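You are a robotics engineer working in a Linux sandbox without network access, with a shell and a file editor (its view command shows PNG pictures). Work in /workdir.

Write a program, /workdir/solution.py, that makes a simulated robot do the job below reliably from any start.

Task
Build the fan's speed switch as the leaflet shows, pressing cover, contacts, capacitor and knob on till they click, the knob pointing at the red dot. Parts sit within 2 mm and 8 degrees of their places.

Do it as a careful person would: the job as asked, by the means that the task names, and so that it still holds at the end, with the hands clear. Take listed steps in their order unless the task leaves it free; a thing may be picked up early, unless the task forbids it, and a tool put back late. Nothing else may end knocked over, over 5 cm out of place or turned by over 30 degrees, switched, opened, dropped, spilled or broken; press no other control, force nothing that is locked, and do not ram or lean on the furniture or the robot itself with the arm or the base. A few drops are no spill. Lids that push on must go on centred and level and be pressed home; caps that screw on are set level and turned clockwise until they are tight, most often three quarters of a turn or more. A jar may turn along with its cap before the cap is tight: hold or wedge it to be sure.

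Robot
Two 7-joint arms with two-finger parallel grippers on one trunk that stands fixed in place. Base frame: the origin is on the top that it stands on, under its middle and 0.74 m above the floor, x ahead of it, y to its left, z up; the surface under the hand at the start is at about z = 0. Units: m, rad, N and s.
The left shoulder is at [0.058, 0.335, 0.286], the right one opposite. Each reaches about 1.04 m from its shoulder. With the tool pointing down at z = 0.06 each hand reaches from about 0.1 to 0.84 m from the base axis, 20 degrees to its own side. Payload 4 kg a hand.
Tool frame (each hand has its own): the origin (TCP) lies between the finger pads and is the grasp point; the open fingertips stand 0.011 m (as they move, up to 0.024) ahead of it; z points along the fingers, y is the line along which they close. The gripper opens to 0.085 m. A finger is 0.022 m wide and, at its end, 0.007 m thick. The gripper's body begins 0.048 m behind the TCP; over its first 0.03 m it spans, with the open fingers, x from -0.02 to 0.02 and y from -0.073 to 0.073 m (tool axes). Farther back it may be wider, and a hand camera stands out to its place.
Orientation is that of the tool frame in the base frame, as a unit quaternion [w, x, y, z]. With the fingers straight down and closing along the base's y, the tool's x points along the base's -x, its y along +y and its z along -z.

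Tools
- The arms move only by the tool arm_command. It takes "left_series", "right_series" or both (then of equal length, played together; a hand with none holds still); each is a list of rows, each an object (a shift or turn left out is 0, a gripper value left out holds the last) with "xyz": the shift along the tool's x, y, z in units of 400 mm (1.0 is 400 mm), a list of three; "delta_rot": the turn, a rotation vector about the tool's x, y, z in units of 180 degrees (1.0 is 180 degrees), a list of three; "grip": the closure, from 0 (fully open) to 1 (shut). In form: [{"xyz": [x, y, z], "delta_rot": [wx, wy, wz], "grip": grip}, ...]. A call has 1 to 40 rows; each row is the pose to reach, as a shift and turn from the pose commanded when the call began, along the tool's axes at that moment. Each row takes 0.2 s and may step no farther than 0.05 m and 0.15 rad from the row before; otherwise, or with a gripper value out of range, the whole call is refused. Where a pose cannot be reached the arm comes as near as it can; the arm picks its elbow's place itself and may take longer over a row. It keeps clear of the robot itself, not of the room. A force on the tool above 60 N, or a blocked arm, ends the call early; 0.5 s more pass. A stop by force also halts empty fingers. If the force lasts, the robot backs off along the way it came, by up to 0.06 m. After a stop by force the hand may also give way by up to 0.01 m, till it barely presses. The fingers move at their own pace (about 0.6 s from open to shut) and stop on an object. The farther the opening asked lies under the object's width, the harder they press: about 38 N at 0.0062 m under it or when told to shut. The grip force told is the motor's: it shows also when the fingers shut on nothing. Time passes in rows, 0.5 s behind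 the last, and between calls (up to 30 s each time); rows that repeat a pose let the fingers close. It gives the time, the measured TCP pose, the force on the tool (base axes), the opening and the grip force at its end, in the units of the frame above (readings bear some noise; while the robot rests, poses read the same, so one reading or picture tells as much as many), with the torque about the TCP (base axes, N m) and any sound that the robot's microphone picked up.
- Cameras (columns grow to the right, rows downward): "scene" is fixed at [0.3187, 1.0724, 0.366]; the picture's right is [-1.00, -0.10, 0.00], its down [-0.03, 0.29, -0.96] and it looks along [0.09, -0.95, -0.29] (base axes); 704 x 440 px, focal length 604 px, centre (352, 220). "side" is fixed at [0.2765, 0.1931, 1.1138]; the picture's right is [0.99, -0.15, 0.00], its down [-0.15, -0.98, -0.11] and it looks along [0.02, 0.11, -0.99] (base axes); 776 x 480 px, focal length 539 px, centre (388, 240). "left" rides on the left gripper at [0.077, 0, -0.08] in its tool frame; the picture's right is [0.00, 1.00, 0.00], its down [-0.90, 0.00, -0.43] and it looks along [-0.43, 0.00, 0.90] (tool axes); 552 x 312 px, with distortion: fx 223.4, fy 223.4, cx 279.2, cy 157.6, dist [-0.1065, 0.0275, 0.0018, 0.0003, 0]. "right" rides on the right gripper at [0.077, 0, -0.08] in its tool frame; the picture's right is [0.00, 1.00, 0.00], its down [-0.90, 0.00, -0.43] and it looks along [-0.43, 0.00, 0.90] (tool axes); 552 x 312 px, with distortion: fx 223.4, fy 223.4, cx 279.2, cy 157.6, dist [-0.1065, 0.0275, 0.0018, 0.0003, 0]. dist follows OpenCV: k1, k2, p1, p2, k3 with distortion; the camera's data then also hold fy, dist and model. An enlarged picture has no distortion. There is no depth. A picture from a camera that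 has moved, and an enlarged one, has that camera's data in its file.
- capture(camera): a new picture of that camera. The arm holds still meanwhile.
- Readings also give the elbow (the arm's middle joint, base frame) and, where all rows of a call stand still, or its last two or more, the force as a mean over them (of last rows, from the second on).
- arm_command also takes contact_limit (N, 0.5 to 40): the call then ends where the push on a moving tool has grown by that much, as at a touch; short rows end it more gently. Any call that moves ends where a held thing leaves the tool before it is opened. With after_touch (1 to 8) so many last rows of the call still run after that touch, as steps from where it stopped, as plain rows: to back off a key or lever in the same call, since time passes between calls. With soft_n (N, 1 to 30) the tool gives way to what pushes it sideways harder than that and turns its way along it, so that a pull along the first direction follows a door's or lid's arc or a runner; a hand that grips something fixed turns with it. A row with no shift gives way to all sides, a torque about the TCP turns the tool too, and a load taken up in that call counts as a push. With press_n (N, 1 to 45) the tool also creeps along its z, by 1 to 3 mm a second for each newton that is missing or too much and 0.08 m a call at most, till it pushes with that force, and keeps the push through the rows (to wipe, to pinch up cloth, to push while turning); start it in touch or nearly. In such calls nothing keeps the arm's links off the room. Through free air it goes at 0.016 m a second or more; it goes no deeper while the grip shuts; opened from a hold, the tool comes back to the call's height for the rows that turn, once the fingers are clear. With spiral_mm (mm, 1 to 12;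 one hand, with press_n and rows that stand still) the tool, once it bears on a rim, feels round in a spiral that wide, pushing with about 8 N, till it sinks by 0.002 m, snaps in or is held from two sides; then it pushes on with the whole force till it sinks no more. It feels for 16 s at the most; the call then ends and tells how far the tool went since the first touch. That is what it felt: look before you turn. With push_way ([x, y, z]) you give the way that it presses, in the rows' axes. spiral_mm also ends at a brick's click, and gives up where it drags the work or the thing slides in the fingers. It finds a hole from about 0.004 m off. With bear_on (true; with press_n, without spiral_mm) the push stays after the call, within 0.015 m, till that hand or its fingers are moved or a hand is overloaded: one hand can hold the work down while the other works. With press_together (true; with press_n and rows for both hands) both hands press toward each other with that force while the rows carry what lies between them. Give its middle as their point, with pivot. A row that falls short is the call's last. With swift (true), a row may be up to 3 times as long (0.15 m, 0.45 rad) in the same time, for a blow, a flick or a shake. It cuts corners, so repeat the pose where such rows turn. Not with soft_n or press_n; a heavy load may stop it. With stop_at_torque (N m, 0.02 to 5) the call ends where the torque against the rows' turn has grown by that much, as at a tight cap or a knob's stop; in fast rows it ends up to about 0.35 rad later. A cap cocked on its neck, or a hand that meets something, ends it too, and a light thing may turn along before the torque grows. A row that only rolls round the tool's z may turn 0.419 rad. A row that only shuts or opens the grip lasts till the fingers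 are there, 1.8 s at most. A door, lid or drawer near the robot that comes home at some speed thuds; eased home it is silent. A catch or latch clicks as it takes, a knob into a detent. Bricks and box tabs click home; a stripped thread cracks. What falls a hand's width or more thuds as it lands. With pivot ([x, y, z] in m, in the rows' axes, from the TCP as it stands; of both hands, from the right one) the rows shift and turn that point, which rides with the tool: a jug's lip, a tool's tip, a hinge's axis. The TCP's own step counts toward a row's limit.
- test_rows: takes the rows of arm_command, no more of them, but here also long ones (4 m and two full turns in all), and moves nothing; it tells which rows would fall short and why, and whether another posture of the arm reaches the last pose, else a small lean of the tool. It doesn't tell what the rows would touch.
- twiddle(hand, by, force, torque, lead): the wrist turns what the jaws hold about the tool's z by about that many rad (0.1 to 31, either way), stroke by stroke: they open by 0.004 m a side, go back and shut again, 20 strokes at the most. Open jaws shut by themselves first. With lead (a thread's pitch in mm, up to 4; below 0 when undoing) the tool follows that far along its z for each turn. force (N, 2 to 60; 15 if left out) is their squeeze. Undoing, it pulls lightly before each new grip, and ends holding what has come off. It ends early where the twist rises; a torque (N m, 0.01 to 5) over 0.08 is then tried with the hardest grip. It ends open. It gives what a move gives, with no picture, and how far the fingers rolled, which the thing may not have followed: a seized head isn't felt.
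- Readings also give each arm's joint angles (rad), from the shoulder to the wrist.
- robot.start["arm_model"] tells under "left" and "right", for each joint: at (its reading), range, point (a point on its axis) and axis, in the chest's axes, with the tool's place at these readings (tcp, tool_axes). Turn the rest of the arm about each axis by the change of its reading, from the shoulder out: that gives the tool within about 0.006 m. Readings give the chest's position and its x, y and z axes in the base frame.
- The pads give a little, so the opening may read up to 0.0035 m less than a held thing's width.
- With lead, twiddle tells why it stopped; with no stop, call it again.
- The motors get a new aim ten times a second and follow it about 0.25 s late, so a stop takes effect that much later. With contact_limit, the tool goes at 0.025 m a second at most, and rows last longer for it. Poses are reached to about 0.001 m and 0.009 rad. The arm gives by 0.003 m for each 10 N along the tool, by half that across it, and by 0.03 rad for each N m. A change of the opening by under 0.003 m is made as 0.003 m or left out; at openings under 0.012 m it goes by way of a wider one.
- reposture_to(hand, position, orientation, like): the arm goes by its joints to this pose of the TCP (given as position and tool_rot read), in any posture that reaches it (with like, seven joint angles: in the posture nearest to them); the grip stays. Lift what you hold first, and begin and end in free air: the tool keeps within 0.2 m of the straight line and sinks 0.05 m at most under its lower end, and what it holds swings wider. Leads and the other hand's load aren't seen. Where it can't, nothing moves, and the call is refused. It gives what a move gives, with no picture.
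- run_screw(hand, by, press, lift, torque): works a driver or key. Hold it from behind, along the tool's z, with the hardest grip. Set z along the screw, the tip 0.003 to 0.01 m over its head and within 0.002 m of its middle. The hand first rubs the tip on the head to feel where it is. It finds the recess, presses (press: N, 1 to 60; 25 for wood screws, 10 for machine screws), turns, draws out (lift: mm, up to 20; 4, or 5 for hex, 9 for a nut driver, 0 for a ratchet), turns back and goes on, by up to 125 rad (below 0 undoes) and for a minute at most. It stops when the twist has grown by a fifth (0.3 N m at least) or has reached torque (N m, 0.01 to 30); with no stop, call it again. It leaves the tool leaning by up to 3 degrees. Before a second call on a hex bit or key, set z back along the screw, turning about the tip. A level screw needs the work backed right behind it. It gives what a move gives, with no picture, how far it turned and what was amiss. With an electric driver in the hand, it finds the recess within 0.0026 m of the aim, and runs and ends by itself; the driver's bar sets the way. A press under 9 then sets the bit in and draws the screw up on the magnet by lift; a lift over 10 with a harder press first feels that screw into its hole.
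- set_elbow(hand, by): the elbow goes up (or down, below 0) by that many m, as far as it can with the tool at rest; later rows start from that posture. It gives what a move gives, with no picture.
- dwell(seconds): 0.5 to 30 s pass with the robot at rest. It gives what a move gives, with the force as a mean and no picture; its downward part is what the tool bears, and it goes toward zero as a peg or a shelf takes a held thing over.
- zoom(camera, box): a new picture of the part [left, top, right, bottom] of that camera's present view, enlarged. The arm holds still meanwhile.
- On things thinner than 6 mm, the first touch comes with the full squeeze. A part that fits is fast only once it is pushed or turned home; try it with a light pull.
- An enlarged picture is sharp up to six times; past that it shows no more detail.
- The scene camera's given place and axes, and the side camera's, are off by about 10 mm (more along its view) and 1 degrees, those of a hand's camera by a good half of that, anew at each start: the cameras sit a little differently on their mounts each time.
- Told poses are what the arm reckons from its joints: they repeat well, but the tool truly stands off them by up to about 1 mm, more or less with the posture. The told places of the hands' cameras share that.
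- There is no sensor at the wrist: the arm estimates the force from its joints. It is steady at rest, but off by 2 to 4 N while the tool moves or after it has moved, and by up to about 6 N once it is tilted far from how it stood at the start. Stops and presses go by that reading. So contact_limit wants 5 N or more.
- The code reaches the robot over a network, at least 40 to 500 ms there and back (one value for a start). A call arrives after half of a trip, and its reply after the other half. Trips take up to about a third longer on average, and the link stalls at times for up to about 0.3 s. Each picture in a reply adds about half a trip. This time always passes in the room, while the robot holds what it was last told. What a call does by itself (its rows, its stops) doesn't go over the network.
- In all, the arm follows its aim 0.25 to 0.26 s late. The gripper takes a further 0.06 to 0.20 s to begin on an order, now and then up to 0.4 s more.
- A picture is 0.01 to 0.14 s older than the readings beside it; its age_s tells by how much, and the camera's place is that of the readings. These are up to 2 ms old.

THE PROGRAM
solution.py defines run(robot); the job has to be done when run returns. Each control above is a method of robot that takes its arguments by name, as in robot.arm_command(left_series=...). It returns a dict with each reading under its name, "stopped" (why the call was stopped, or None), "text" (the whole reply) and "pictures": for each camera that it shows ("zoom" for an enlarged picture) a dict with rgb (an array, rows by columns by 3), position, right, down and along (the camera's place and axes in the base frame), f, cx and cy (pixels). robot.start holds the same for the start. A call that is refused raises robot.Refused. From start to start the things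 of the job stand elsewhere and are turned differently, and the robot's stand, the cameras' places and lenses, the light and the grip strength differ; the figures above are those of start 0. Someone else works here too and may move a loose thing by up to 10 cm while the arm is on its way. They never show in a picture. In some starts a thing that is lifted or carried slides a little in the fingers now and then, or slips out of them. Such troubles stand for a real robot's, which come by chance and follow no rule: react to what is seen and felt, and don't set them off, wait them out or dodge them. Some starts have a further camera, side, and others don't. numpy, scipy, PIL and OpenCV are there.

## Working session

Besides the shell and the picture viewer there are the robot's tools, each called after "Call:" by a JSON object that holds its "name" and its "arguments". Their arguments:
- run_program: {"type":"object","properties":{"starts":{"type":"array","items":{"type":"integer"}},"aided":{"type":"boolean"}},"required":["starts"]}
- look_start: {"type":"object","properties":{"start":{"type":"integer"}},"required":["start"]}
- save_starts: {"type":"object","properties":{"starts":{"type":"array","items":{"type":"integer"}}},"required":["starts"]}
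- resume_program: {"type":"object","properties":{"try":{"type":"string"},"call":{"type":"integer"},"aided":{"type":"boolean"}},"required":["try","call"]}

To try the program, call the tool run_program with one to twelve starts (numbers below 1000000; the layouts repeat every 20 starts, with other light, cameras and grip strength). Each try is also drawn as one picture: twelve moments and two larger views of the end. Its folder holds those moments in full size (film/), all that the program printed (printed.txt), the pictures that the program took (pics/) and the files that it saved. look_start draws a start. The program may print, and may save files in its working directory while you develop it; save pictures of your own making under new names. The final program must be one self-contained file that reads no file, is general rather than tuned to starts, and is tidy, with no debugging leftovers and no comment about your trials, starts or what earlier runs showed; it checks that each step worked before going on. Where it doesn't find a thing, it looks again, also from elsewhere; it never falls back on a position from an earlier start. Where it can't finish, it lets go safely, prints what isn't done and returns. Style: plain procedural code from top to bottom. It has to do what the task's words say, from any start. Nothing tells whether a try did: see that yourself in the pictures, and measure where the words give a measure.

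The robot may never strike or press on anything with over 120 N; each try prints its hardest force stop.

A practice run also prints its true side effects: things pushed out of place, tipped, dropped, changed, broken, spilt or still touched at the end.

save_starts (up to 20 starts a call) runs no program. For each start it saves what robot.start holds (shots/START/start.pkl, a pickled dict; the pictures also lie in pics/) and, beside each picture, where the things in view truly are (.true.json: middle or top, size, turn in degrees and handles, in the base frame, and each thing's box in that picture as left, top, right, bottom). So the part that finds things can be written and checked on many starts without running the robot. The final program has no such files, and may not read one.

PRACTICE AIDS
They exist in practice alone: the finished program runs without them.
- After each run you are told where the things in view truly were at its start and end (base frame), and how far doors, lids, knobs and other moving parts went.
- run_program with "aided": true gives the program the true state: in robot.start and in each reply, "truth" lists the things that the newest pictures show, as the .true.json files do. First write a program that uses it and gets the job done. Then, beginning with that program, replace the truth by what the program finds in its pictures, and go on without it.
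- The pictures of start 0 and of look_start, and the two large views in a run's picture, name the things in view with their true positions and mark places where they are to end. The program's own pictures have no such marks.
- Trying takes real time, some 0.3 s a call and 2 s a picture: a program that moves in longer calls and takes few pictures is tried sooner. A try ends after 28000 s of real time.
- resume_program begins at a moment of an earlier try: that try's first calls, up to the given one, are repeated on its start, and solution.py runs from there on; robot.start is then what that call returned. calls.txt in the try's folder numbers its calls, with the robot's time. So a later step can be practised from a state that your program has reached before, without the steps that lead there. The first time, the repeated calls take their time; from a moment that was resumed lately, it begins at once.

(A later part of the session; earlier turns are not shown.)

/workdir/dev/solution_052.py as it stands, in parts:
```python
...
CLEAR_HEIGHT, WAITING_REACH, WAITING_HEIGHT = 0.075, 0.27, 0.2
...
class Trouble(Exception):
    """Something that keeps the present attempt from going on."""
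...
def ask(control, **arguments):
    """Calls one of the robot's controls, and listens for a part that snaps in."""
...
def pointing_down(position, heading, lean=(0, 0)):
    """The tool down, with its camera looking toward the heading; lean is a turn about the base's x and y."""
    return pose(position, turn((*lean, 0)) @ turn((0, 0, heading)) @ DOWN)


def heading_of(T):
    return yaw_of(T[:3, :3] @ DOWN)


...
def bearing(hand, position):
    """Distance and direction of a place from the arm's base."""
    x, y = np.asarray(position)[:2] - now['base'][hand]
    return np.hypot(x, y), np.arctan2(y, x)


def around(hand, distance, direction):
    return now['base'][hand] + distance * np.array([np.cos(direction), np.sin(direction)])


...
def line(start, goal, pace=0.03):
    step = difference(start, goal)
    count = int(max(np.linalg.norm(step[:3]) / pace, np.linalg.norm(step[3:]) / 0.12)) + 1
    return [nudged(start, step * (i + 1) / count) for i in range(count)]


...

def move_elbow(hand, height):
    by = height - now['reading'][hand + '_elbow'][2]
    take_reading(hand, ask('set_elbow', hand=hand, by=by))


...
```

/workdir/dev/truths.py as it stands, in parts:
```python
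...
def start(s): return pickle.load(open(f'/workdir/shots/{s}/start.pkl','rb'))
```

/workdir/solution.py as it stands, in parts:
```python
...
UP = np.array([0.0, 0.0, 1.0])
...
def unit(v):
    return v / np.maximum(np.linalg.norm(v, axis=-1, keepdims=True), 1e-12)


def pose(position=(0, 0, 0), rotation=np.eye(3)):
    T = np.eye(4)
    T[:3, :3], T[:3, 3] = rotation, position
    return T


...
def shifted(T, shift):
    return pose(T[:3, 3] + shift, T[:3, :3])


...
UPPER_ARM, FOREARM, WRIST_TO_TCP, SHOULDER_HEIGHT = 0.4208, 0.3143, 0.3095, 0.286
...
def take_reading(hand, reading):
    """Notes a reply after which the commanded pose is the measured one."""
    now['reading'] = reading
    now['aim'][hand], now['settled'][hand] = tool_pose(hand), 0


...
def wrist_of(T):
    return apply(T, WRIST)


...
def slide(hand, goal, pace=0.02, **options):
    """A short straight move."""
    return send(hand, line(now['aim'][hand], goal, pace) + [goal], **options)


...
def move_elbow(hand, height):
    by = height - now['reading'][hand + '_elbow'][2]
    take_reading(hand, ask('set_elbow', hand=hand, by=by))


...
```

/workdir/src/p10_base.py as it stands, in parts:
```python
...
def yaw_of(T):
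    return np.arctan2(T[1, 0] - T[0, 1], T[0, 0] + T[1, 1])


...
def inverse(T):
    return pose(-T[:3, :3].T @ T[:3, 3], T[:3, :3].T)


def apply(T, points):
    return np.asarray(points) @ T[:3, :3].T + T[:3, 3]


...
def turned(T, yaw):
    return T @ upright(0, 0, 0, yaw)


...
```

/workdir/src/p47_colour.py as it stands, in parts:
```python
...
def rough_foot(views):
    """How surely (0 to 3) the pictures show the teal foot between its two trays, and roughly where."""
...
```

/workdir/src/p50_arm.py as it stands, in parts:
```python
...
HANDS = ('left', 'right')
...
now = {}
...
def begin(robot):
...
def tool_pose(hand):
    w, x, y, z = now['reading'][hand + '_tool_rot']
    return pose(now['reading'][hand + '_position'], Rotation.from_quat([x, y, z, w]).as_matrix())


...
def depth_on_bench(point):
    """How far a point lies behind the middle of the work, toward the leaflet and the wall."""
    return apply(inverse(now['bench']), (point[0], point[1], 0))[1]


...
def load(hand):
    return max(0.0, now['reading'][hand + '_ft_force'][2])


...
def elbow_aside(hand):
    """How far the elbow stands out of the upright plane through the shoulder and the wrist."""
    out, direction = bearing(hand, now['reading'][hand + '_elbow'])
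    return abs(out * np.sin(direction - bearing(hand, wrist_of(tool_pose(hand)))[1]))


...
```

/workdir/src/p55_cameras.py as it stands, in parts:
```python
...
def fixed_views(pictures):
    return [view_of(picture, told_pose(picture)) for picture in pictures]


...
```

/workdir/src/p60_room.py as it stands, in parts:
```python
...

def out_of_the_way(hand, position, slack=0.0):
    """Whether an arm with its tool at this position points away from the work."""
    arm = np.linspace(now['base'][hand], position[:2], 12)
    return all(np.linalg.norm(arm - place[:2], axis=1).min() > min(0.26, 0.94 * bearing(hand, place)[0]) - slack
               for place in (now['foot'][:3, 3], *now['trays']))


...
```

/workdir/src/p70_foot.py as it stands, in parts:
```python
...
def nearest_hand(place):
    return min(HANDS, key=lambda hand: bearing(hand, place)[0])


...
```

```bash
cd /workdir && cat shots/581/pics/000_side.true.json | head -c 900; echo; cat > dev/t_start.py <<'E'
import sys,glob,pickle,json,os
import numpy as np
src=''.join(open(f).read() for f in sorted(glob.glob('src/p*.py')))
exec(src)
class R: pass
def load_start(n):
    r=R(); r.start=pickle.load(open('shots/%d/start.pkl'%n,'rb')); begin(r)
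    things={}
    for f in glob.glob('shots/%d/pics/*.true.json'%n):
        d=json.load(open(f)); d=d if isinstance(d,list) else d.get('things',d)
        for t in d: things[t['name']]=t
    return r,things
if __name__=='__main__':
    np.set_printoptions(suppress=True,precision=3,linewidth=200)
    rows=[]
    for n in sorted(map(int,os.listdir('shots'))):
        r,th=load_start(n)
        sure,bench=rough_foot(fixed_views(list(r.start['pictures'].values())))
        hand=nearest_hand(bench[:3,3])
        if apply(inverse(bench),(*now['base'][hand]/2,0))[1]>0: bench=turned(bench,np.pi)
        now['bench']=bench
        s='%4d L%2d sure %.1f yaw %4.0f'%(n,n%20,sure,np.degrees(yaw_of(bench)))
        for h in HANDS:
            e=np.array(r.start[h+'_elbow']); T=tool_pose(h)
            s+=' | %s eD %5.2f z %.2f aside %.2f tD %5.2f tz %.2f'%(h[0],depth_on_bench(e),e[2],elbow_aside(h),depth_on_bench(T[:3,3]),T[2,3])
        rows.append((n%20 if n%20 in (1,4,17,14,19,18) else 0,n,s))
    for _,_,s in sorted(rows): print(s)
E
python dev/t_start.py
```

```text
{"time_s": 0.0, "things": [{"name": "weighted fan foot", "centre": [0.232, -0.088, 0.025], "size": [0.197, 0.164, 0.05], "yaw": -101.0, "tilt": 0, "foot_top_z": [0.0, 0.05], "box": [284, 168, 392, 267]}, {"name": "key spring", "centre": [0.155, 0.219, 0.011], "size": [0.013, 0.012, 0.013], "yaw": -88.0, "tilt": 0, "foot_top_z": [0.004, 0.017]}, {"name": "red switch key", "centre": [0.219, 0.133, 0.017], "size": [0.02, 0.029, 0.025], "yaw": -88.0, "tilt": 0, "foot_top_z": [0.004, 0.029], "box": [247, 275, 263, 291]}, {"name": "key spring", "centre": [0.156, 0.175, 0.011], "size": [0.013, 0.012, 0.013], "yaw": -88.0, "tilt": 0, "foot_top_z": [0.004, 0.017]}, {"name": "white switch key", "centre": [0.217, 0.221, 0.017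], "size": [0.02, 0.029, 0.025], "yaw": -88.0, "tilt": 0, "foot_top_z": [0.004, 0.029], "box": [211, 301, 227, 318]}, {"name": "key spring", "centre": [0.157, 0.131, 0.011], "s
   0 L 0 sure 2.5 yaw -135 | l eD -0.23 z 0.68 aside 0.03 tD -0.22 tz 0.26 | r eD  0.11 z 0.57 aside 0.27 tD  0.41 tz 0.24
   2 L 2 sure 2.5 yaw -141 | l eD -0.18 z 0.65 aside 0.07 tD -0.20 tz 0.28 | r eD  0.06 z 0.63 aside 0.13 tD  0.14 tz 0.25
   3 L 3 sure 2.4 yaw -135 | l eD -0.19 z 0.69 aside 0.08 tD -0.13 tz 0.33 | r eD  0.01 z 0.60 aside 0.25 tD  0.33 tz 0.24
   5 L 5 sure 2.5 yaw -138 | l eD -0.23 z 0.66 aside 0.05 tD -0.23 tz 0.26 | r eD  0.08 z 0.57 aside 0.27 tD  0.39 tz 0.24
   6 L 6 sure 2.5 yaw -144 | l eD -0.28 z 0.67 aside 0.03 tD -0.31 tz 0.29 | r eD  0.06 z 0.63 aside 0.22 tD  0.35 tz 0.24
   7 L 7 sure 2.4 yaw -147 | l eD -0.23 z 0.69 aside 0.05 tD -0.27 tz 0.30 | r eD  0.12 z 0.66 aside 0.18 tD  0.37 tz 0.24
   8 L 8 sure 2.4 yaw -144 | l eD -0.21 z 0.69 aside 0.06 tD -0.21 tz 0.31 | r eD  0.12 z 0.59 aside 0.26 tD  0.43 tz 0.24
   9 L 9 sure 2.5 yaw -138 | l eD -0.22 z 0.67 aside 0.06 tD -0.24 tz 0.31 | r eD  0.04 z 0.63 aside 0.22 tD  0.34 tz 0.24
  10 L10 sure 2.4 yaw -135 | l eD -0.23 z 0.70 aside 0.03 tD -0.13 tz 0.29 | r eD  0.10 z 0.60 aside 0.25 tD  0.41 tz 0.24
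  11 L11 sure 2.5 yaw -135 | l eD -0.22 z 0.69 aside 0.04 tD -0.12 tz 0.27 | r eD  0.03 z 0.61 aside 0.24 tD  0.33 tz 0.24
  12 L12 sure 2.6 yaw -135 | l eD -0.20 z 0.64 aside 0.07 tD -0.20 tz 0.27 | r eD  0.07 z 0.61 aside 0.24 tD  0.38 tz 0.24
  13 L13 sure 2.5 yaw -138 | l eD -0.17 z 0.67 aside 0.07 tD -0.17 tz 0.30 | r eD  0.05 z 0.59 aside 0.26 tD  0.36 tz 0.24
  15 L15 sure 2.4 yaw -135 | l eD -0.26 z 0.70 aside 0.03 tD -0.22 tz 0.35 | r eD  0.03 z 0.63 aside 0.22 tD  0.33 tz 0.24
  16 L16 sure 2.5 yaw -147 | l eD -0.27 z 0.70 aside 0.02 tD -0.28 tz 0.33 | r eD  0.06 z 0.59 aside 0.26 tD  0.37 tz 0.24
 100 L 0 sure 2.4 yaw -135 | l eD -0.21 z 0.70 aside 0.05 tD -0.16 tz 0.31 | r eD  0.04 z 0.60 aside 0.25 tD  0.35 tz 0.24
 102 L 2 sure 2.5 yaw -138 | l eD -0.27 z 0.70 aside 0.02 tD -0.17 tz 0.34 | r eD  0.08 z 0.60 aside 0.25 tD  0.39 tz 0.24
 103 L 3 sure 2.4 yaw -138 | l eD -0.27 z 0.70 aside 0.01 tD -0.16 tz 0.32 | r eD  0.05 z 0.63 aside 0.22 tD  0.35 tz 0.24
 105 L 5 sure 2.5 yaw -138 | l eD -0.22 z 0.66 aside 0.06 tD -0.22 tz 0.29 | r eD  0.09 z 0.58 aside 0.26 tD  0.40 tz 0.24
 106 L 6 sure 2.5 yaw -147 | l eD -0.25 z 0.68 aside 0.05 tD -0.29 tz 0.35 | r eD  0.03 z 0.60 aside 0.18 tD  0.14 tz 0.26
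 107 L 7 sure 2.4 yaw -147 | l eD -0.25 z 0.70 aside 0.04 tD -0.25 tz 0.33 | r eD  0.06 z 0.59 aside 0.26 tD  0.37 tz 0.24
 108 L 8 sure 2.4 yaw -141 | l eD -0.24 z 0.70 aside 0.04 tD -0.22 tz 0.32 | r eD  0.05 z 0.59 aside 0.26 tD  0.36 tz 0.24
 109 L 9 sure 2.4 yaw -138 | l eD -0.23 z 0.70 aside 0.05 tD -0.17 tz 0.31 | r eD  0.12 z 0.56 aside 0.27 tD  0.42 tz 0.18
 110 L10 sure 2.4 yaw -135 | l eD -0.19 z 0.70 aside 0.05 tD -0.12 tz 0.28 | r eD  0.14 z 0.56 aside 0.27 tD  0.43 tz 0.18
 111 L11 sure 2.6 yaw -138 | l eD -0.22 z 0.69 aside 0.05 tD -0.16 tz 0.29 | r eD  0.05 z 0.64 aside 0.12 tD  0.14 tz 0.30
 112 L12 sure 2.5 yaw -135 | l eD -0.29 z 0.68 aside 0.01 tD -0.27 tz 0.27 | r eD  0.07 z 0.60 aside 0.25 tD  0.37 tz 0.24
 113 L13 sure 2.4 yaw -138 | l eD -0.18 z 0.67 aside 0.05 tD -0.17 tz 0.26 | r eD  0.08 z 0.64 aside 0.13 tD  0.17 tz 0.28
 115 L15 sure 2.5 yaw -132 | l eD -0.18 z 0.69 aside 0.08 tD -0.10 tz 0.34 | r eD  0.01 z 0.59 aside 0.26 tD  0.32 tz 0.24
 116 L16 sure 2.4 yaw -150 | l eD -0.30 z 0.67 aside 0.02 tD -0.37 tz 0.28 | r eD  0.14 z 0.56 aside 0.27 tD  0.44 tz 0.18
 222 L 2 sure 2.4 yaw -141 | l eD -0.28 z 0.70 aside 0.02 tD -0.29 tz 0.35 | r eD  0.05 z 0.61 aside 0.24 tD  0.35 tz 0.24
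 226 L 6 sure 2.5 yaw -150 | l eD -0.24 z 0.70 aside 0.03 tD -0.23 tz 0.33 | r eD  0.11 z 0.63 aside 0.22 tD  0.38 tz 0.24
 229 L 9 sure 2.5 yaw -138 | l eD -0.25 z 0.67 aside 0.04 tD -0.27 tz 0.31 | r eD  0.03 z 0.59 aside 0.26 tD  0.34 tz 0.24
 233 L13 sure 2.4 yaw -138 | l eD -0.19 z 0.69 aside 0.05 tD -0.18 tz 0.32 | r eD  0.07 z 0.59 aside 0.26 tD  0.38 tz 0.24
 342 L 2 sure 2.4 yaw -138 | l eD -0.23 z 0.67 aside 0.04 tD -0.23 tz 0.26 | r eD -0.01 z 0.60 aside 0.18 tD  0.15 tz 0.25
 346 L 6 sure 2.5 yaw -144 | l eD -0.29 z 0.70 aside 0.02 tD -0.27 tz 0.31 | r eD  0.10 z 0.60 aside 0.25 tD  0.41 tz 0.24
 349 L 9 sure 2.5 yaw -138 | l eD -0.21 z 0.69 aside 0.06 tD -0.16 tz 0.31 | r eD  0.05 z 0.64 aside 0.12 tD  0.14 tz 0.30
 353 L13 sure 2.6 yaw -138 | l eD -0.20 z 0.66 aside 0.05 tD -0.20 tz 0.25 | r eD  0.05 z 0.59 aside 0.26 tD  0.36 tz 0.24
 446 L 6 sure 2.3 yaw -147 | l eD -0.29 z 0.68 aside 0.03 tD -0.35 tz 0.33 | r eD  0.12 z 0.56 aside 0.27 tD  0.42 tz 0.18
 600 L 0 sure 2.6 yaw -138 | l eD -0.26 z 0.67 aside 0.01 tD -0.25 tz 0.25 | r eD  0.09 z 0.66 aside 0.18 tD  0.36 tz 0.24
 602 L 2 sure 2.5 yaw -141 | l eD -0.18 z 0.68 aside 0.09 tD -0.16 tz 0.30 | r eD  0.05 z 0.63 aside 0.13 tD  0.12 tz 0.27
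 603 L 3 sure 2.5 yaw -135 | l eD -0.22 z 0.67 aside 0.05 tD -0.21 tz 0.25 | r eD  0.02 z 0.57 aside 0.27 tD  0.33 tz 0.24
 605 L 5 sure 2.5 yaw -138 | l eD -0.28 z 0.70 aside 0.02 tD -0.21 tz 0.31 | r eD  0.02 z 0.61 aside 0.24 tD  0.32 tz 0.24
   1 L 1 sure 2.3 yaw  -96 | l eD -0.03 z 0.66 aside 0.05 tD  0.20 tz 0.22 | r eD  0.00 z 0.60 aside 0.24 tD  0.20 tz 0.27
 101 L 1 sure 2.3 yaw  -99 | l eD -0.05 z 0.66 aside 0.04 tD  0.19 tz 0.25 | r eD -0.01 z 0.67 aside 0.10 tD  0.25 tz 0.25
 221 L 1 sure 2.5 yaw  -96 | l eD -0.01 z 0.66 aside 0.06 tD  0.22 tz 0.22 | r eD  0.03 z 0.57 aside 0.24 tD  0.27 tz 0.28
 341 L 1 sure 2.5 yaw  -96 | l eD -0.09 z 0.67 aside 0.01 tD  0.13 tz 0.22 | r eD  0.03 z 0.61 aside 0.22 tD  0.22 tz 0.28
 581 L 1 sure 2.5 yaw  -99 | l eD  0.02 z 0.60 aside 0.08 tD  0.26 tz 0.28 | r eD -0.17 z 0.69 aside 0.10 tD  0.04 tz 0.31
 601 L 1 sure 2.6 yaw  -99 | l eD -0.02 z 0.65 aside 0.04 tD  0.21 tz 0.22 | r eD -0.13 z 0.70 aside 0.07 tD  0.09 tz 0.31
 621 L 1 sure 2.7 yaw  -99 | l eD -0.04 z 0.65 aside 0.05 tD  0.20 tz 0.22 | r eD  0.01 z 0.61 aside 0.23 tD  0.21 tz 0.30
 641 L 1 sure 2.4 yaw  -99 | l eD -0.06 z 0.66 aside 0.05 tD  0.18 tz 0.25 | r eD  0.06 z 0.60 aside 0.23 tD  0.23 tz 0.27
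   4 L 4 sure 2.4 yaw  -99 | l eD -0.10 z 0.68 aside 0.02 tD  0.14 tz 0.27 | r eD  0.09 z 0.63 aside 0.16 tD  0.34 tz 0.26
 104 L 4 sure 2.4 yaw  -93 | l eD -0.01 z 0.66 aside 0.01 tD  0.23 tz 0.25 | r eD -0.14 z 0.69 aside 0.12 tD  0.07 tz 0.34
 224 L 4 sure 2.3 yaw  -90 | l eD  0.05 z 0.65 aside 0.06 tD  0.26 tz 0.22 | r eD  0.09 z 0.62 aside 0.13 tD  0.33 tz 0.22
 344 L 4 sure 2.4 yaw  -96 | l eD -0.01 z 0.66 aside 0.06 tD  0.21 tz 0.22 | r eD  0.02 z 0.57 aside 0.25 tD  0.23 tz 0.26
 604 L 4 sure 2.1 yaw  -93 | l eD  0.05 z 0.60 aside 0.04 tD  0.30 tz 0.29 | r eD -0.17 z 0.70 aside 0.05 tD  0.07 tz 0.31
 624 L 4 sure 2.5 yaw  -90 | l eD  0.05 z 0.66 aside 0.06 tD  0.25 tz 0.22 | r eD -0.04 z 0.61 aside 0.23 tD  0.20 tz 0.29
 644 L 4 sure 2.5 yaw  -90 | l eD -0.06 z 0.69 aside 0.02 tD  0.15 tz 0.27 | r eD -0.16 z 0.69 aside 0.12 tD  0.06 tz 0.34
  14 L14 sure 2.5 yaw  -96 | l eD  0.01 z 0.67 aside 0.07 tD  0.21 tz 0.22 | r eD  0.03 z 0.66 aside 0.01 tD  0.18 tz 0.22
 114 L14 sure 2.5 yaw  -93 | l eD -0.19 z 0.66 aside 0.19 tD  0.03 tz 0.34 | r eD  0.00 z 0.66 aside 0.01 tD  0.17 tz 0.22
 234 L14 sure 2.3 yaw  -93 | l eD -0.04 z 0.69 aside 0.04 tD  0.22 tz 0.27 | r eD  0.02 z 0.65 aside 0.01 tD  0.19 tz 0.22
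 354 L14 sure 2.4 yaw  -93 | l eD -0.05 z 0.67 aside 0.05 tD  0.20 tz 0.28 | r eD  0.02 z 0.66 aside 0.01 tD  0.19 tz 0.22
 614 L14 sure 2.6 yaw  -96 | l eD -0.22 z 0.65 aside 0.20 tD  0.01 tz 0.35 | r eD  0.03 z 0.67 aside 0.00 tD  0.20 tz 0.22
 634 L14 sure 2.4 yaw  -93 | l eD -0.02 z 0.68 aside 0.03 tD  0.19 tz 0.27 | r eD  0.00 z 0.67 aside 0.01 tD  0.18 tz 0.25
  17 L17 sure 2.3 yaw  -99 | l eD -0.12 z 0.67 aside 0.01 tD  0.12 tz 0.25 | r eD -0.01 z 0.68 aside 0.09 tD  0.24 tz 0.25
 117 L17 sure 2.6 yaw  -99 | l eD -0.10 z 0.67 aside 0.02 tD  0.12 tz 0.22 | r eD -0.16 z 0.70 aside 0.04 tD  0.08 tz 0.33
 237 L17 sure 2.4 yaw  -99 | l eD -0.06 z 0.66 aside 0.02 tD  0.20 tz 0.26 | r eD -0.00 z 0.60 aside 0.25 tD  0.19 tz 0.31
 357 L17 sure 2.5 yaw  -96 | l eD -0.09 z 0.67 aside 0.01 tD  0.13 tz 0.22 | r eD -0.14 z 0.69 aside 0.12 tD  0.06 tz 0.35
 617 L17 sure 2.5 yaw  -99 | l eD -0.13 z 0.69 aside 0.01 tD  0.11 tz 0.27 | r eD  0.11 z 0.55 aside 0.25 tD  0.25 tz 0.27
 637 L17 sure 2.6 yaw  -96 | l eD -0.03 z 0.65 aside 0.04 tD  0.20 tz 0.25 | r eD -0.18 z 0.68 aside 0.12 tD  0.04 tz 0.32
 657 L17 sure 2.4 yaw  -99 | l eD -0.04 z 0.66 aside 0.06 tD  0.20 tz 0.25 | r eD -0.11 z 0.69 aside 0.12 tD  0.08 tz 0.34
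  18 L18 sure 2.5 yaw  -54 | l eD  0.02 z 0.61 aside 0.24 tD  0.32 tz 0.24 | r eD -0.27 z 0.70 aside 0.05 tD -0.12 tz 0.30
 118 L18 sure 2.5 yaw  -54 | l eD  0.01 z 0.61 aside 0.24 tD  0.31 tz 0.24 | r eD -0.20 z 0.68 aside 0.10 tD -0.11 tz 0.32
 238 L18 sure 2.5 yaw  -45 | l eD  0.07 z 0.61 aside 0.24 tD  0.38 tz 0.26 | r eD -0.21 z 0.66 aside 0.05 tD -0.19 tz 0.26
 358 L18 sure 2.3 yaw  -57 | l eD -0.09 z 0.63 aside 0.23 tD  0.23 tz 0.28 | r eD -0.21 z 0.68 aside 0.08 tD -0.11 tz 0.28
 438 L18 sure 2.5 yaw  -45 | l eD  0.07 z 0.60 aside 0.25 tD  0.37 tz 0.24 | r eD -0.26 z 0.70 aside 0.03 tD -0.18 tz 0.35
 638 L18 sure 2.5 yaw  -54 | l eD  0.02 z 0.59 aside 0.26 tD  0.31 tz 0.24 | r eD -0.19 z 0.65 aside 0.07 tD -0.12 tz 0.25
 658 L18 sure 2.5 yaw  -54 | l eD  0.00 z 0.61 aside 0.24 tD  0.30 tz 0.24 | r eD -0.26 z 0.70 aside 0.06 tD -0.11 tz 0.34
  19 L19 sure 2.5 yaw  -90 | l eD  0.20 z 0.55 aside 0.24 tD  0.21 tz 0.30 | r eD  0.06 z 0.62 aside 0.00 tD  0.27 tz 0.25
 119 L19 sure 2.4 yaw  -93 | l eD -0.01 z 0.68 aside 0.10 tD  0.20 tz 0.25 | r eD  0.00 z 0.65 aside 0.01 tD  0.16 tz 0.22
 239 L19 sure 2.5 yaw  -90 | l eD -0.04 z 0.59 aside 0.23 tD  0.23 tz 0.29 | r eD -0.01 z 0.66 aside 0.01 tD  0.18 tz 0.22
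 359 L19 sure 2.5 yaw  -93 | l eD -0.09 z 0.70 aside 0.03 tD  0.14 tz 0.28 | r eD -0.01 z 0.67 aside 0.00 tD  0.17 tz 0.22
 619 L19 sure 2.4 yaw  -90 | l eD -0.14 z 0.70 aside 0.02 tD -0.03 tz 0.34 | r eD -0.01 z 0.67 aside 0.01 tD  0.18 tz 0.26
 639 L19 sure 2.5 yaw  -93 | l eD  0.03 z 0.66 aside 0.04 tD  0.25 tz 0.22 | r eD -0.01 z 0.67 aside 0.00 tD  0.18 tz 0.29
```

```bash
cd /workdir && cat > dev/probe_back.py <<'E'


def run(robot):
    now.clear()
    now.update(robot=robot, snapped=False, aim={}, settled={}, held=None,
               base={'left': np.array([0.058, 0.335]), 'right': np.array([0.058, -0.335])})
    hand = 'left'
    take_reading(hand, robot.start)
    def show(tag):
        r = now['reading']
        print(tag, r['left_position'], r['left_elbow'], [l[:90] for l in r['text'].split('\n') if not l.startswith(('left', 'right', 'chest', 'time'))])
    show('start')
    slide(hand, pose((0.5432, 0.0209, 0.2811), now['aim'][hand][:3, :3]))
    show('back')
    move_elbow(hand, 0.575)
    show('down')
E
cat src/p*.py dev/probe_back.py > solution.py; grep -h "draw_in\|set_elbow" runs/046_start5*/trace.txt 2>/dev/null | head -0; for f in $(ls runs/046_*/trace.txt | head -3); do echo $f; grep "draw_in\|set_elbow" $f | head -14 | sed -E 's/.*(el \[[^]]*\] [0-9.]*).*/\1/; s/.*set_elbow ([-0-9.]{1,6})[0-9]* .*/  set \1/' | tr '\n' ';'; echo; done
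```

```text
runs/046_start543/trace.txt
el [ 0.127 -0.054  0.597] 0.26;  set -0.008;el [ 0.128 -0.052  0.595] 0.26;el [ 0.125 -0.062  0.604] 0.25;  set -0.015;el [0.085 0.328 0.706] 0.00;  set 0.0999;  set 0.0999;  set 0.0351;  set 0.0999;  set 0.0999;
runs/046_start546/trace.txt
el [ 0.126 -0.055  0.597] 0.25;  set -0.008;el [ 0.131 -0.051  0.593] 0.26;el [ 0.125 -0.061  0.603] 0.25;  set -0.014;el [0.085 0.333 0.706] 0.01;  set 0.0999;  set 0.0999;  set 0.0351;
runs/046_start549/trace.txt
el [ 0.158 -0.097  0.623] 0.23;el [ 0.141 -0.094  0.625] 0.23;el [ 0.123 -0.095  0.629] 0.23;  set -0.010;el [ 0.113 -0.082  0.622] 0.24;el [0.086 0.327 0.706] 0.00;  set 0.0999;  set 0.0029;  set 0.0999;
```

Call:
{"name": "resume_program", "arguments": {"try": "053_start581", "call": 1}}

```text
start 581: the program ran to its end; ended at 5 s after 2 calls; force stops 0; side effects: none; picture: runs/055_start581/film.png
truly, at the start (base frame, m): weighted fan foot middle [0.232, -0.088, 0.025], turned -101.0 degrees; key spring middle [0.155, 0.219, 0.011], turned -88.0 degrees; red switch key middle [0.219, 0.133, 0.017], turned -88.0 degrees; key spring middle [0.156, 0.175, 0.011], turned -88.0 degrees; white switch key middle [0.217, 0.221, 0.017], turned -88.0 degrees; key spring middle [0.157, 0.131, 0.011], turned -88.0 degrees; yellow switch key middle [0.221, 0.089, 0.017], turned -88.0 degrees; key spring middle [0.159, 0.087, 0.011], turned -88.0 degrees; blue switch key middle [0.218, 0.177, 0.017], turned -88.0 degrees; latch bar middle [0.291, 0.158, 0.012], turned -88.0 degrees; contact block middle [0.168, -0.269, 0.016], turned -90.0 degrees; contact block middle [0.168, -0.325, 0.016], turned -90.0 degrees; contact block middle [0.168, -0.381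, 0.016], turned -90.0 degrees; switch cover middle [0.3, -0.325, 0.014], turned -90.0 degrees; capacitor middle [0.224, -0.281, 0.019], turned -90.0 degrees; timer knob middle [0.224, -0.369, 0.013], turned -90.0 degrees
truly, at the end (base frame, m): weighted fan foot middle [0.232, -0.088, 0.025], turned -101.0 degrees; key spring middle [0.155, 0.219, 0.011], turned -88.0 degrees; red switch key middle [0.219, 0.133, 0.017], turned -88.0 degrees; key spring middle [0.156, 0.175, 0.011], turned -88.0 degrees; white switch key middle [0.217, 0.221, 0.017], turned -88.0 degrees; key spring middle [0.157, 0.131, 0.011], turned -88.0 degrees; yellow switch key middle [0.221, 0.089, 0.017], turned -88.0 degrees; key spring middle [0.159, 0.087, 0.011], turned -88.0 degrees; blue switch key middle [0.218, 0.177, 0.017], turned -88.0 degrees; latch bar middle [0.291, 0.158, 0.012], turned -88.0 degrees; contact block middle [0.168, -0.269, 0.016], turned -90.0 degrees; contact block middle [0.168, -0.325, 0.016], turned -90.0 degrees; contact block middle [0.168, -0.381, 0.016], turned -90.0 degrees; switch cover middle [0.3, -0.325, 0.014], turned -90.0 degrees; capacitor middle [0.224, -0.281, 0.019], turned -90.0 degrees; timer knob middle [0.224, -0.369, 0.013], turned -90.0 degrees
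start [0.5229, 0.0403, 0.2678] [0.3191, 0.273, 0.613] ['the left upper arm leant on something, up to 45 N', 'hardest press of base, trunk or arm so far: 45 N']
back [0.5259, 0.0405, 0.2722] [0.319, 0.2719, 0.6118] ['the left forearm leant on something, up to 65 N', 'hardest press of base, trunk or arm so far: 66 N', 'stops so far: 1', 'stopped in row 2 (left hand): the arm was blocked (forearm on something outside); the comm']
down [0.5247, 0.0398, 0.2715] [0.319, 0.273, 0.6119] ['the left forearm leant on something, up to 59 N', 'hardest press of base, trunk or arm so far: 66 N', 'stops so far: 2', 'stopped (left hand): the arm was blocked (forearm on something outside); the commanded pos']
```

```bash
cd /workdir && cp dev/solution_052.py solution.py; grep -n "def draw_in" src/p*.py
```

```text
src/p60_room.py:57:def draw_in(hand):
```

```bash
cd /workdir && cat > dev/probe_back.py <<'E'


def run(robot):
    now.clear()
    now.update(robot=robot, snapped=False, aim={}, settled={}, held=None,
               base={'left': np.array([0.058, 0.335]), 'right': np.array([0.058, -0.335])})
    hand = 'left'
    take_reading(hand, robot.start)
    def show(tag):
        r = now['reading']
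        print(tag, r['left_position'], r['left_elbow'], [l[:70] for l in r['text'].split('\n') if not l.startswith(('left', 'right', 'chest', 'time', 'hardest', 'stops'))])
    show('start')
    for _ in range(2):
        T = now['aim'][hand]
        lever = wrist_of(T) - (*now['base'][hand], SHOULDER_HEIGHT)
        slide(hand, shifted(T, 0.03 * np.cross(unit(np.cross(UP, lever)), lever)), 0.03)
        show('dip')
    move_elbow(hand, 0.57)
    show('down')
E
cat src/p*.py dev/probe_back.py > solution.py
```

```text
(no output)
```

Call:
{"name": "resume_program", "arguments": {"try": "053_start581", "call": 1}}

```text
start 581: the program ran to its end; ended at 7 s after 3 calls; force stops 0; side effects: none; picture: runs/056_start581/film.png
truly, at the start (base frame, m): weighted fan foot middle [0.232, -0.088, 0.025], turned -101.0 degrees; key spring middle [0.155, 0.219, 0.011], turned -88.0 degrees; red switch key middle [0.219, 0.133, 0.017], turned -88.0 degrees; key spring middle [0.156, 0.175, 0.011], turned -88.0 degrees; white switch key middle [0.217, 0.221, 0.017], turned -88.0 degrees; key spring middle [0.157, 0.131, 0.011], turned -88.0 degrees; yellow switch key middle [0.221, 0.089, 0.017], turned -88.0 degrees; key spring middle [0.159, 0.087, 0.011], turned -88.0 degrees; blue switch key middle [0.218, 0.177, 0.017], turned -88.0 degrees; latch bar middle [0.291, 0.158, 0.012], turned -88.0 degrees; contact block middle [0.168, -0.269, 0.016], turned -90.0 degrees; contact block middle [0.168, -0.325, 0.016], turned -90.0 degrees; contact block middle [0.168, -0.381, 0.016], turned -90.0 degrees; switch cover middle [0.3, -0.325, 0.014], turned -90.0 degrees; capacitor middle [0.224, -0.281, 0.019], turned -90.0 degrees; timer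 knob middle [0.224, -0.369, 0.013], turned -90.0 degrees
truly, at the end (base frame, m): weighted fan foot middle [0.232, -0.088, 0.025], turned -101.0 degrees; key spring middle [0.155, 0.219, 0.011], turned -88.0 degrees; red switch key middle [0.219, 0.133, 0.017], turned -88.0 degrees; key spring middle [0.156, 0.175, 0.011], turned -88.0 degrees; white switch key middle [0.217, 0.221, 0.017], turned -88.0 degrees; key spring middle [0.157, 0.131, 0.011], turned -88.0 degrees; yellow switch key middle [0.221, 0.089, 0.017], turned -88.0 degrees; key spring middle [0.159, 0.087, 0.011], turned -88.0 degrees; blue switch key middle [0.218, 0.177, 0.017], turned -88.0 degrees; latch bar middle [0.291, 0.158, 0.012], turned -88.0 degrees; contact block middle [0.168, -0.269, 0.016], turned -90.0 degrees; contact block middle [0.168, -0.325, 0.016], turned -90.0 degrees; contact block middle [0.168, -0.381, 0.016], turned -90.0 degrees; switch cover middle [0.3, -0.325, 0.014], turned -90.0 degrees; capacitor middle [0.224, -0.281, 0.019], turned -90.0 degrees; timer knob middle [0.224, -0.369, 0.013], turned -90.0 degrees
start [0.5229, 0.0403, 0.2678] [0.3191, 0.273, 0.613] ['the left upper arm leant on something, up to 45 N']
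dip [0.5324, 0.0381, 0.2575] [0.325, 0.2709, 0.6078] ['the left upper arm leant on something, up to 45 N']
dip [0.5397, 0.0336, 0.2406] [0.3331, 0.2659, 0.5988] []
down [0.5399, 0.0338, 0.2408] [0.3652, 0.2939, 0.574] []
```

```bash
cd /workdir && cp dev/solution_052.py solution.py
```

```text
(no output)
```

```bash
cd /workdir && python - <<'E'
import re
f='src/p60_room.py'
s=open(f).read()
a=s.index('def draw_in(hand):'); b=s.index('def out_of_the_way(')
new='''def arm_leans(hand):
    return any(text.startswith('the ' + hand) and 'leant' in text for text in now['reading']['text'].split('\\n'))


def dip(hand):
    """Swings the whole arm a little down about its shoulder. That frees an elbow which is caught under the shelf."""
    T = now['aim'][hand]
    lever = wrist_of(T) - (*now['base'][hand], SHOULDER_HEIGHT)
    slide(hand, shifted(T, 0.05 * np.cross(unit(np.cross(UP, lever)), lever)), contact_limit=10)


def slide_low(hand, goal):
    """Goes to the goal in short steps, with the elbow kept lower than it stands. Tells whether the way was free."""
    height = elbow_height(hand) - 0.02
    for T in line(now['aim'][hand], goal):
        if elbow_height(hand) > height + 0.005:
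            move_elbow(hand, height)
        if arm_leans(hand) or slide(hand, T, 0.04, contact_limit=20) or arm_leans(hand):
            return False
    return True


def draw_in(hand):
    """Takes the tool from its start to just ahead of its shoulder. An elbow low or aside may be under the shelf."""
    start, inward = now['aim'][hand], 1 if hand == 'right' else -1
    wrist = now['reading'][hand + '_joint angles'][6]
    heading = heading_of(start) - bearing(hand, start[:3, 3])[1] + inward * (0.17 + np.clip(wrist, -2, 2) - wrist)
    goal = pointing_down((*around(hand, WAITING_REACH, inward * 0.17), WAITING_HEIGHT), heading)
    if elbow_aside(hand) < 0.08 and elbow_height(hand) > 0.645 and not slide(hand, goal, 0.03):
        return
    for _ in range(3):
        if arm_leans(hand):
            dip(hand)
        if slide_low(hand, goal):
            return
    raise Trouble('the %s arm met something on its way in' % hand)


'''
open(f,'w').write(s[:a]+new+s[b:])
import glob
for f in glob.glob('src/p*.py'):
    s=open(f).read()
    if 'def move_elbow' in s:
        s=s.replace('''def move_elbow(hand, height):
    by = height - now['reading'][hand + '_elbow'][2]
    take_reading(hand, ask('set_elbow', hand=hand, by=by))
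''','''def elbow_height(hand):
    return now['reading'][hand + '_elbow'][2]


def move_elbow(hand, height):
    take_reading(hand, ask('set_elbow', hand=hand, by=height - elbow_height(hand)))
''')
        open(f,'w').write(s)
E
cat > dev/probe_out.py <<'E'


def do_step(step):
    raise Trouble('probe')
E
bash dev/b.sh dev/probe_out.py; cat src/p*.py | diff dev/solution_052.py - | grep -c '^[<>]'; cat src/p*.py | awk 'length>120'
```

```text
46
```

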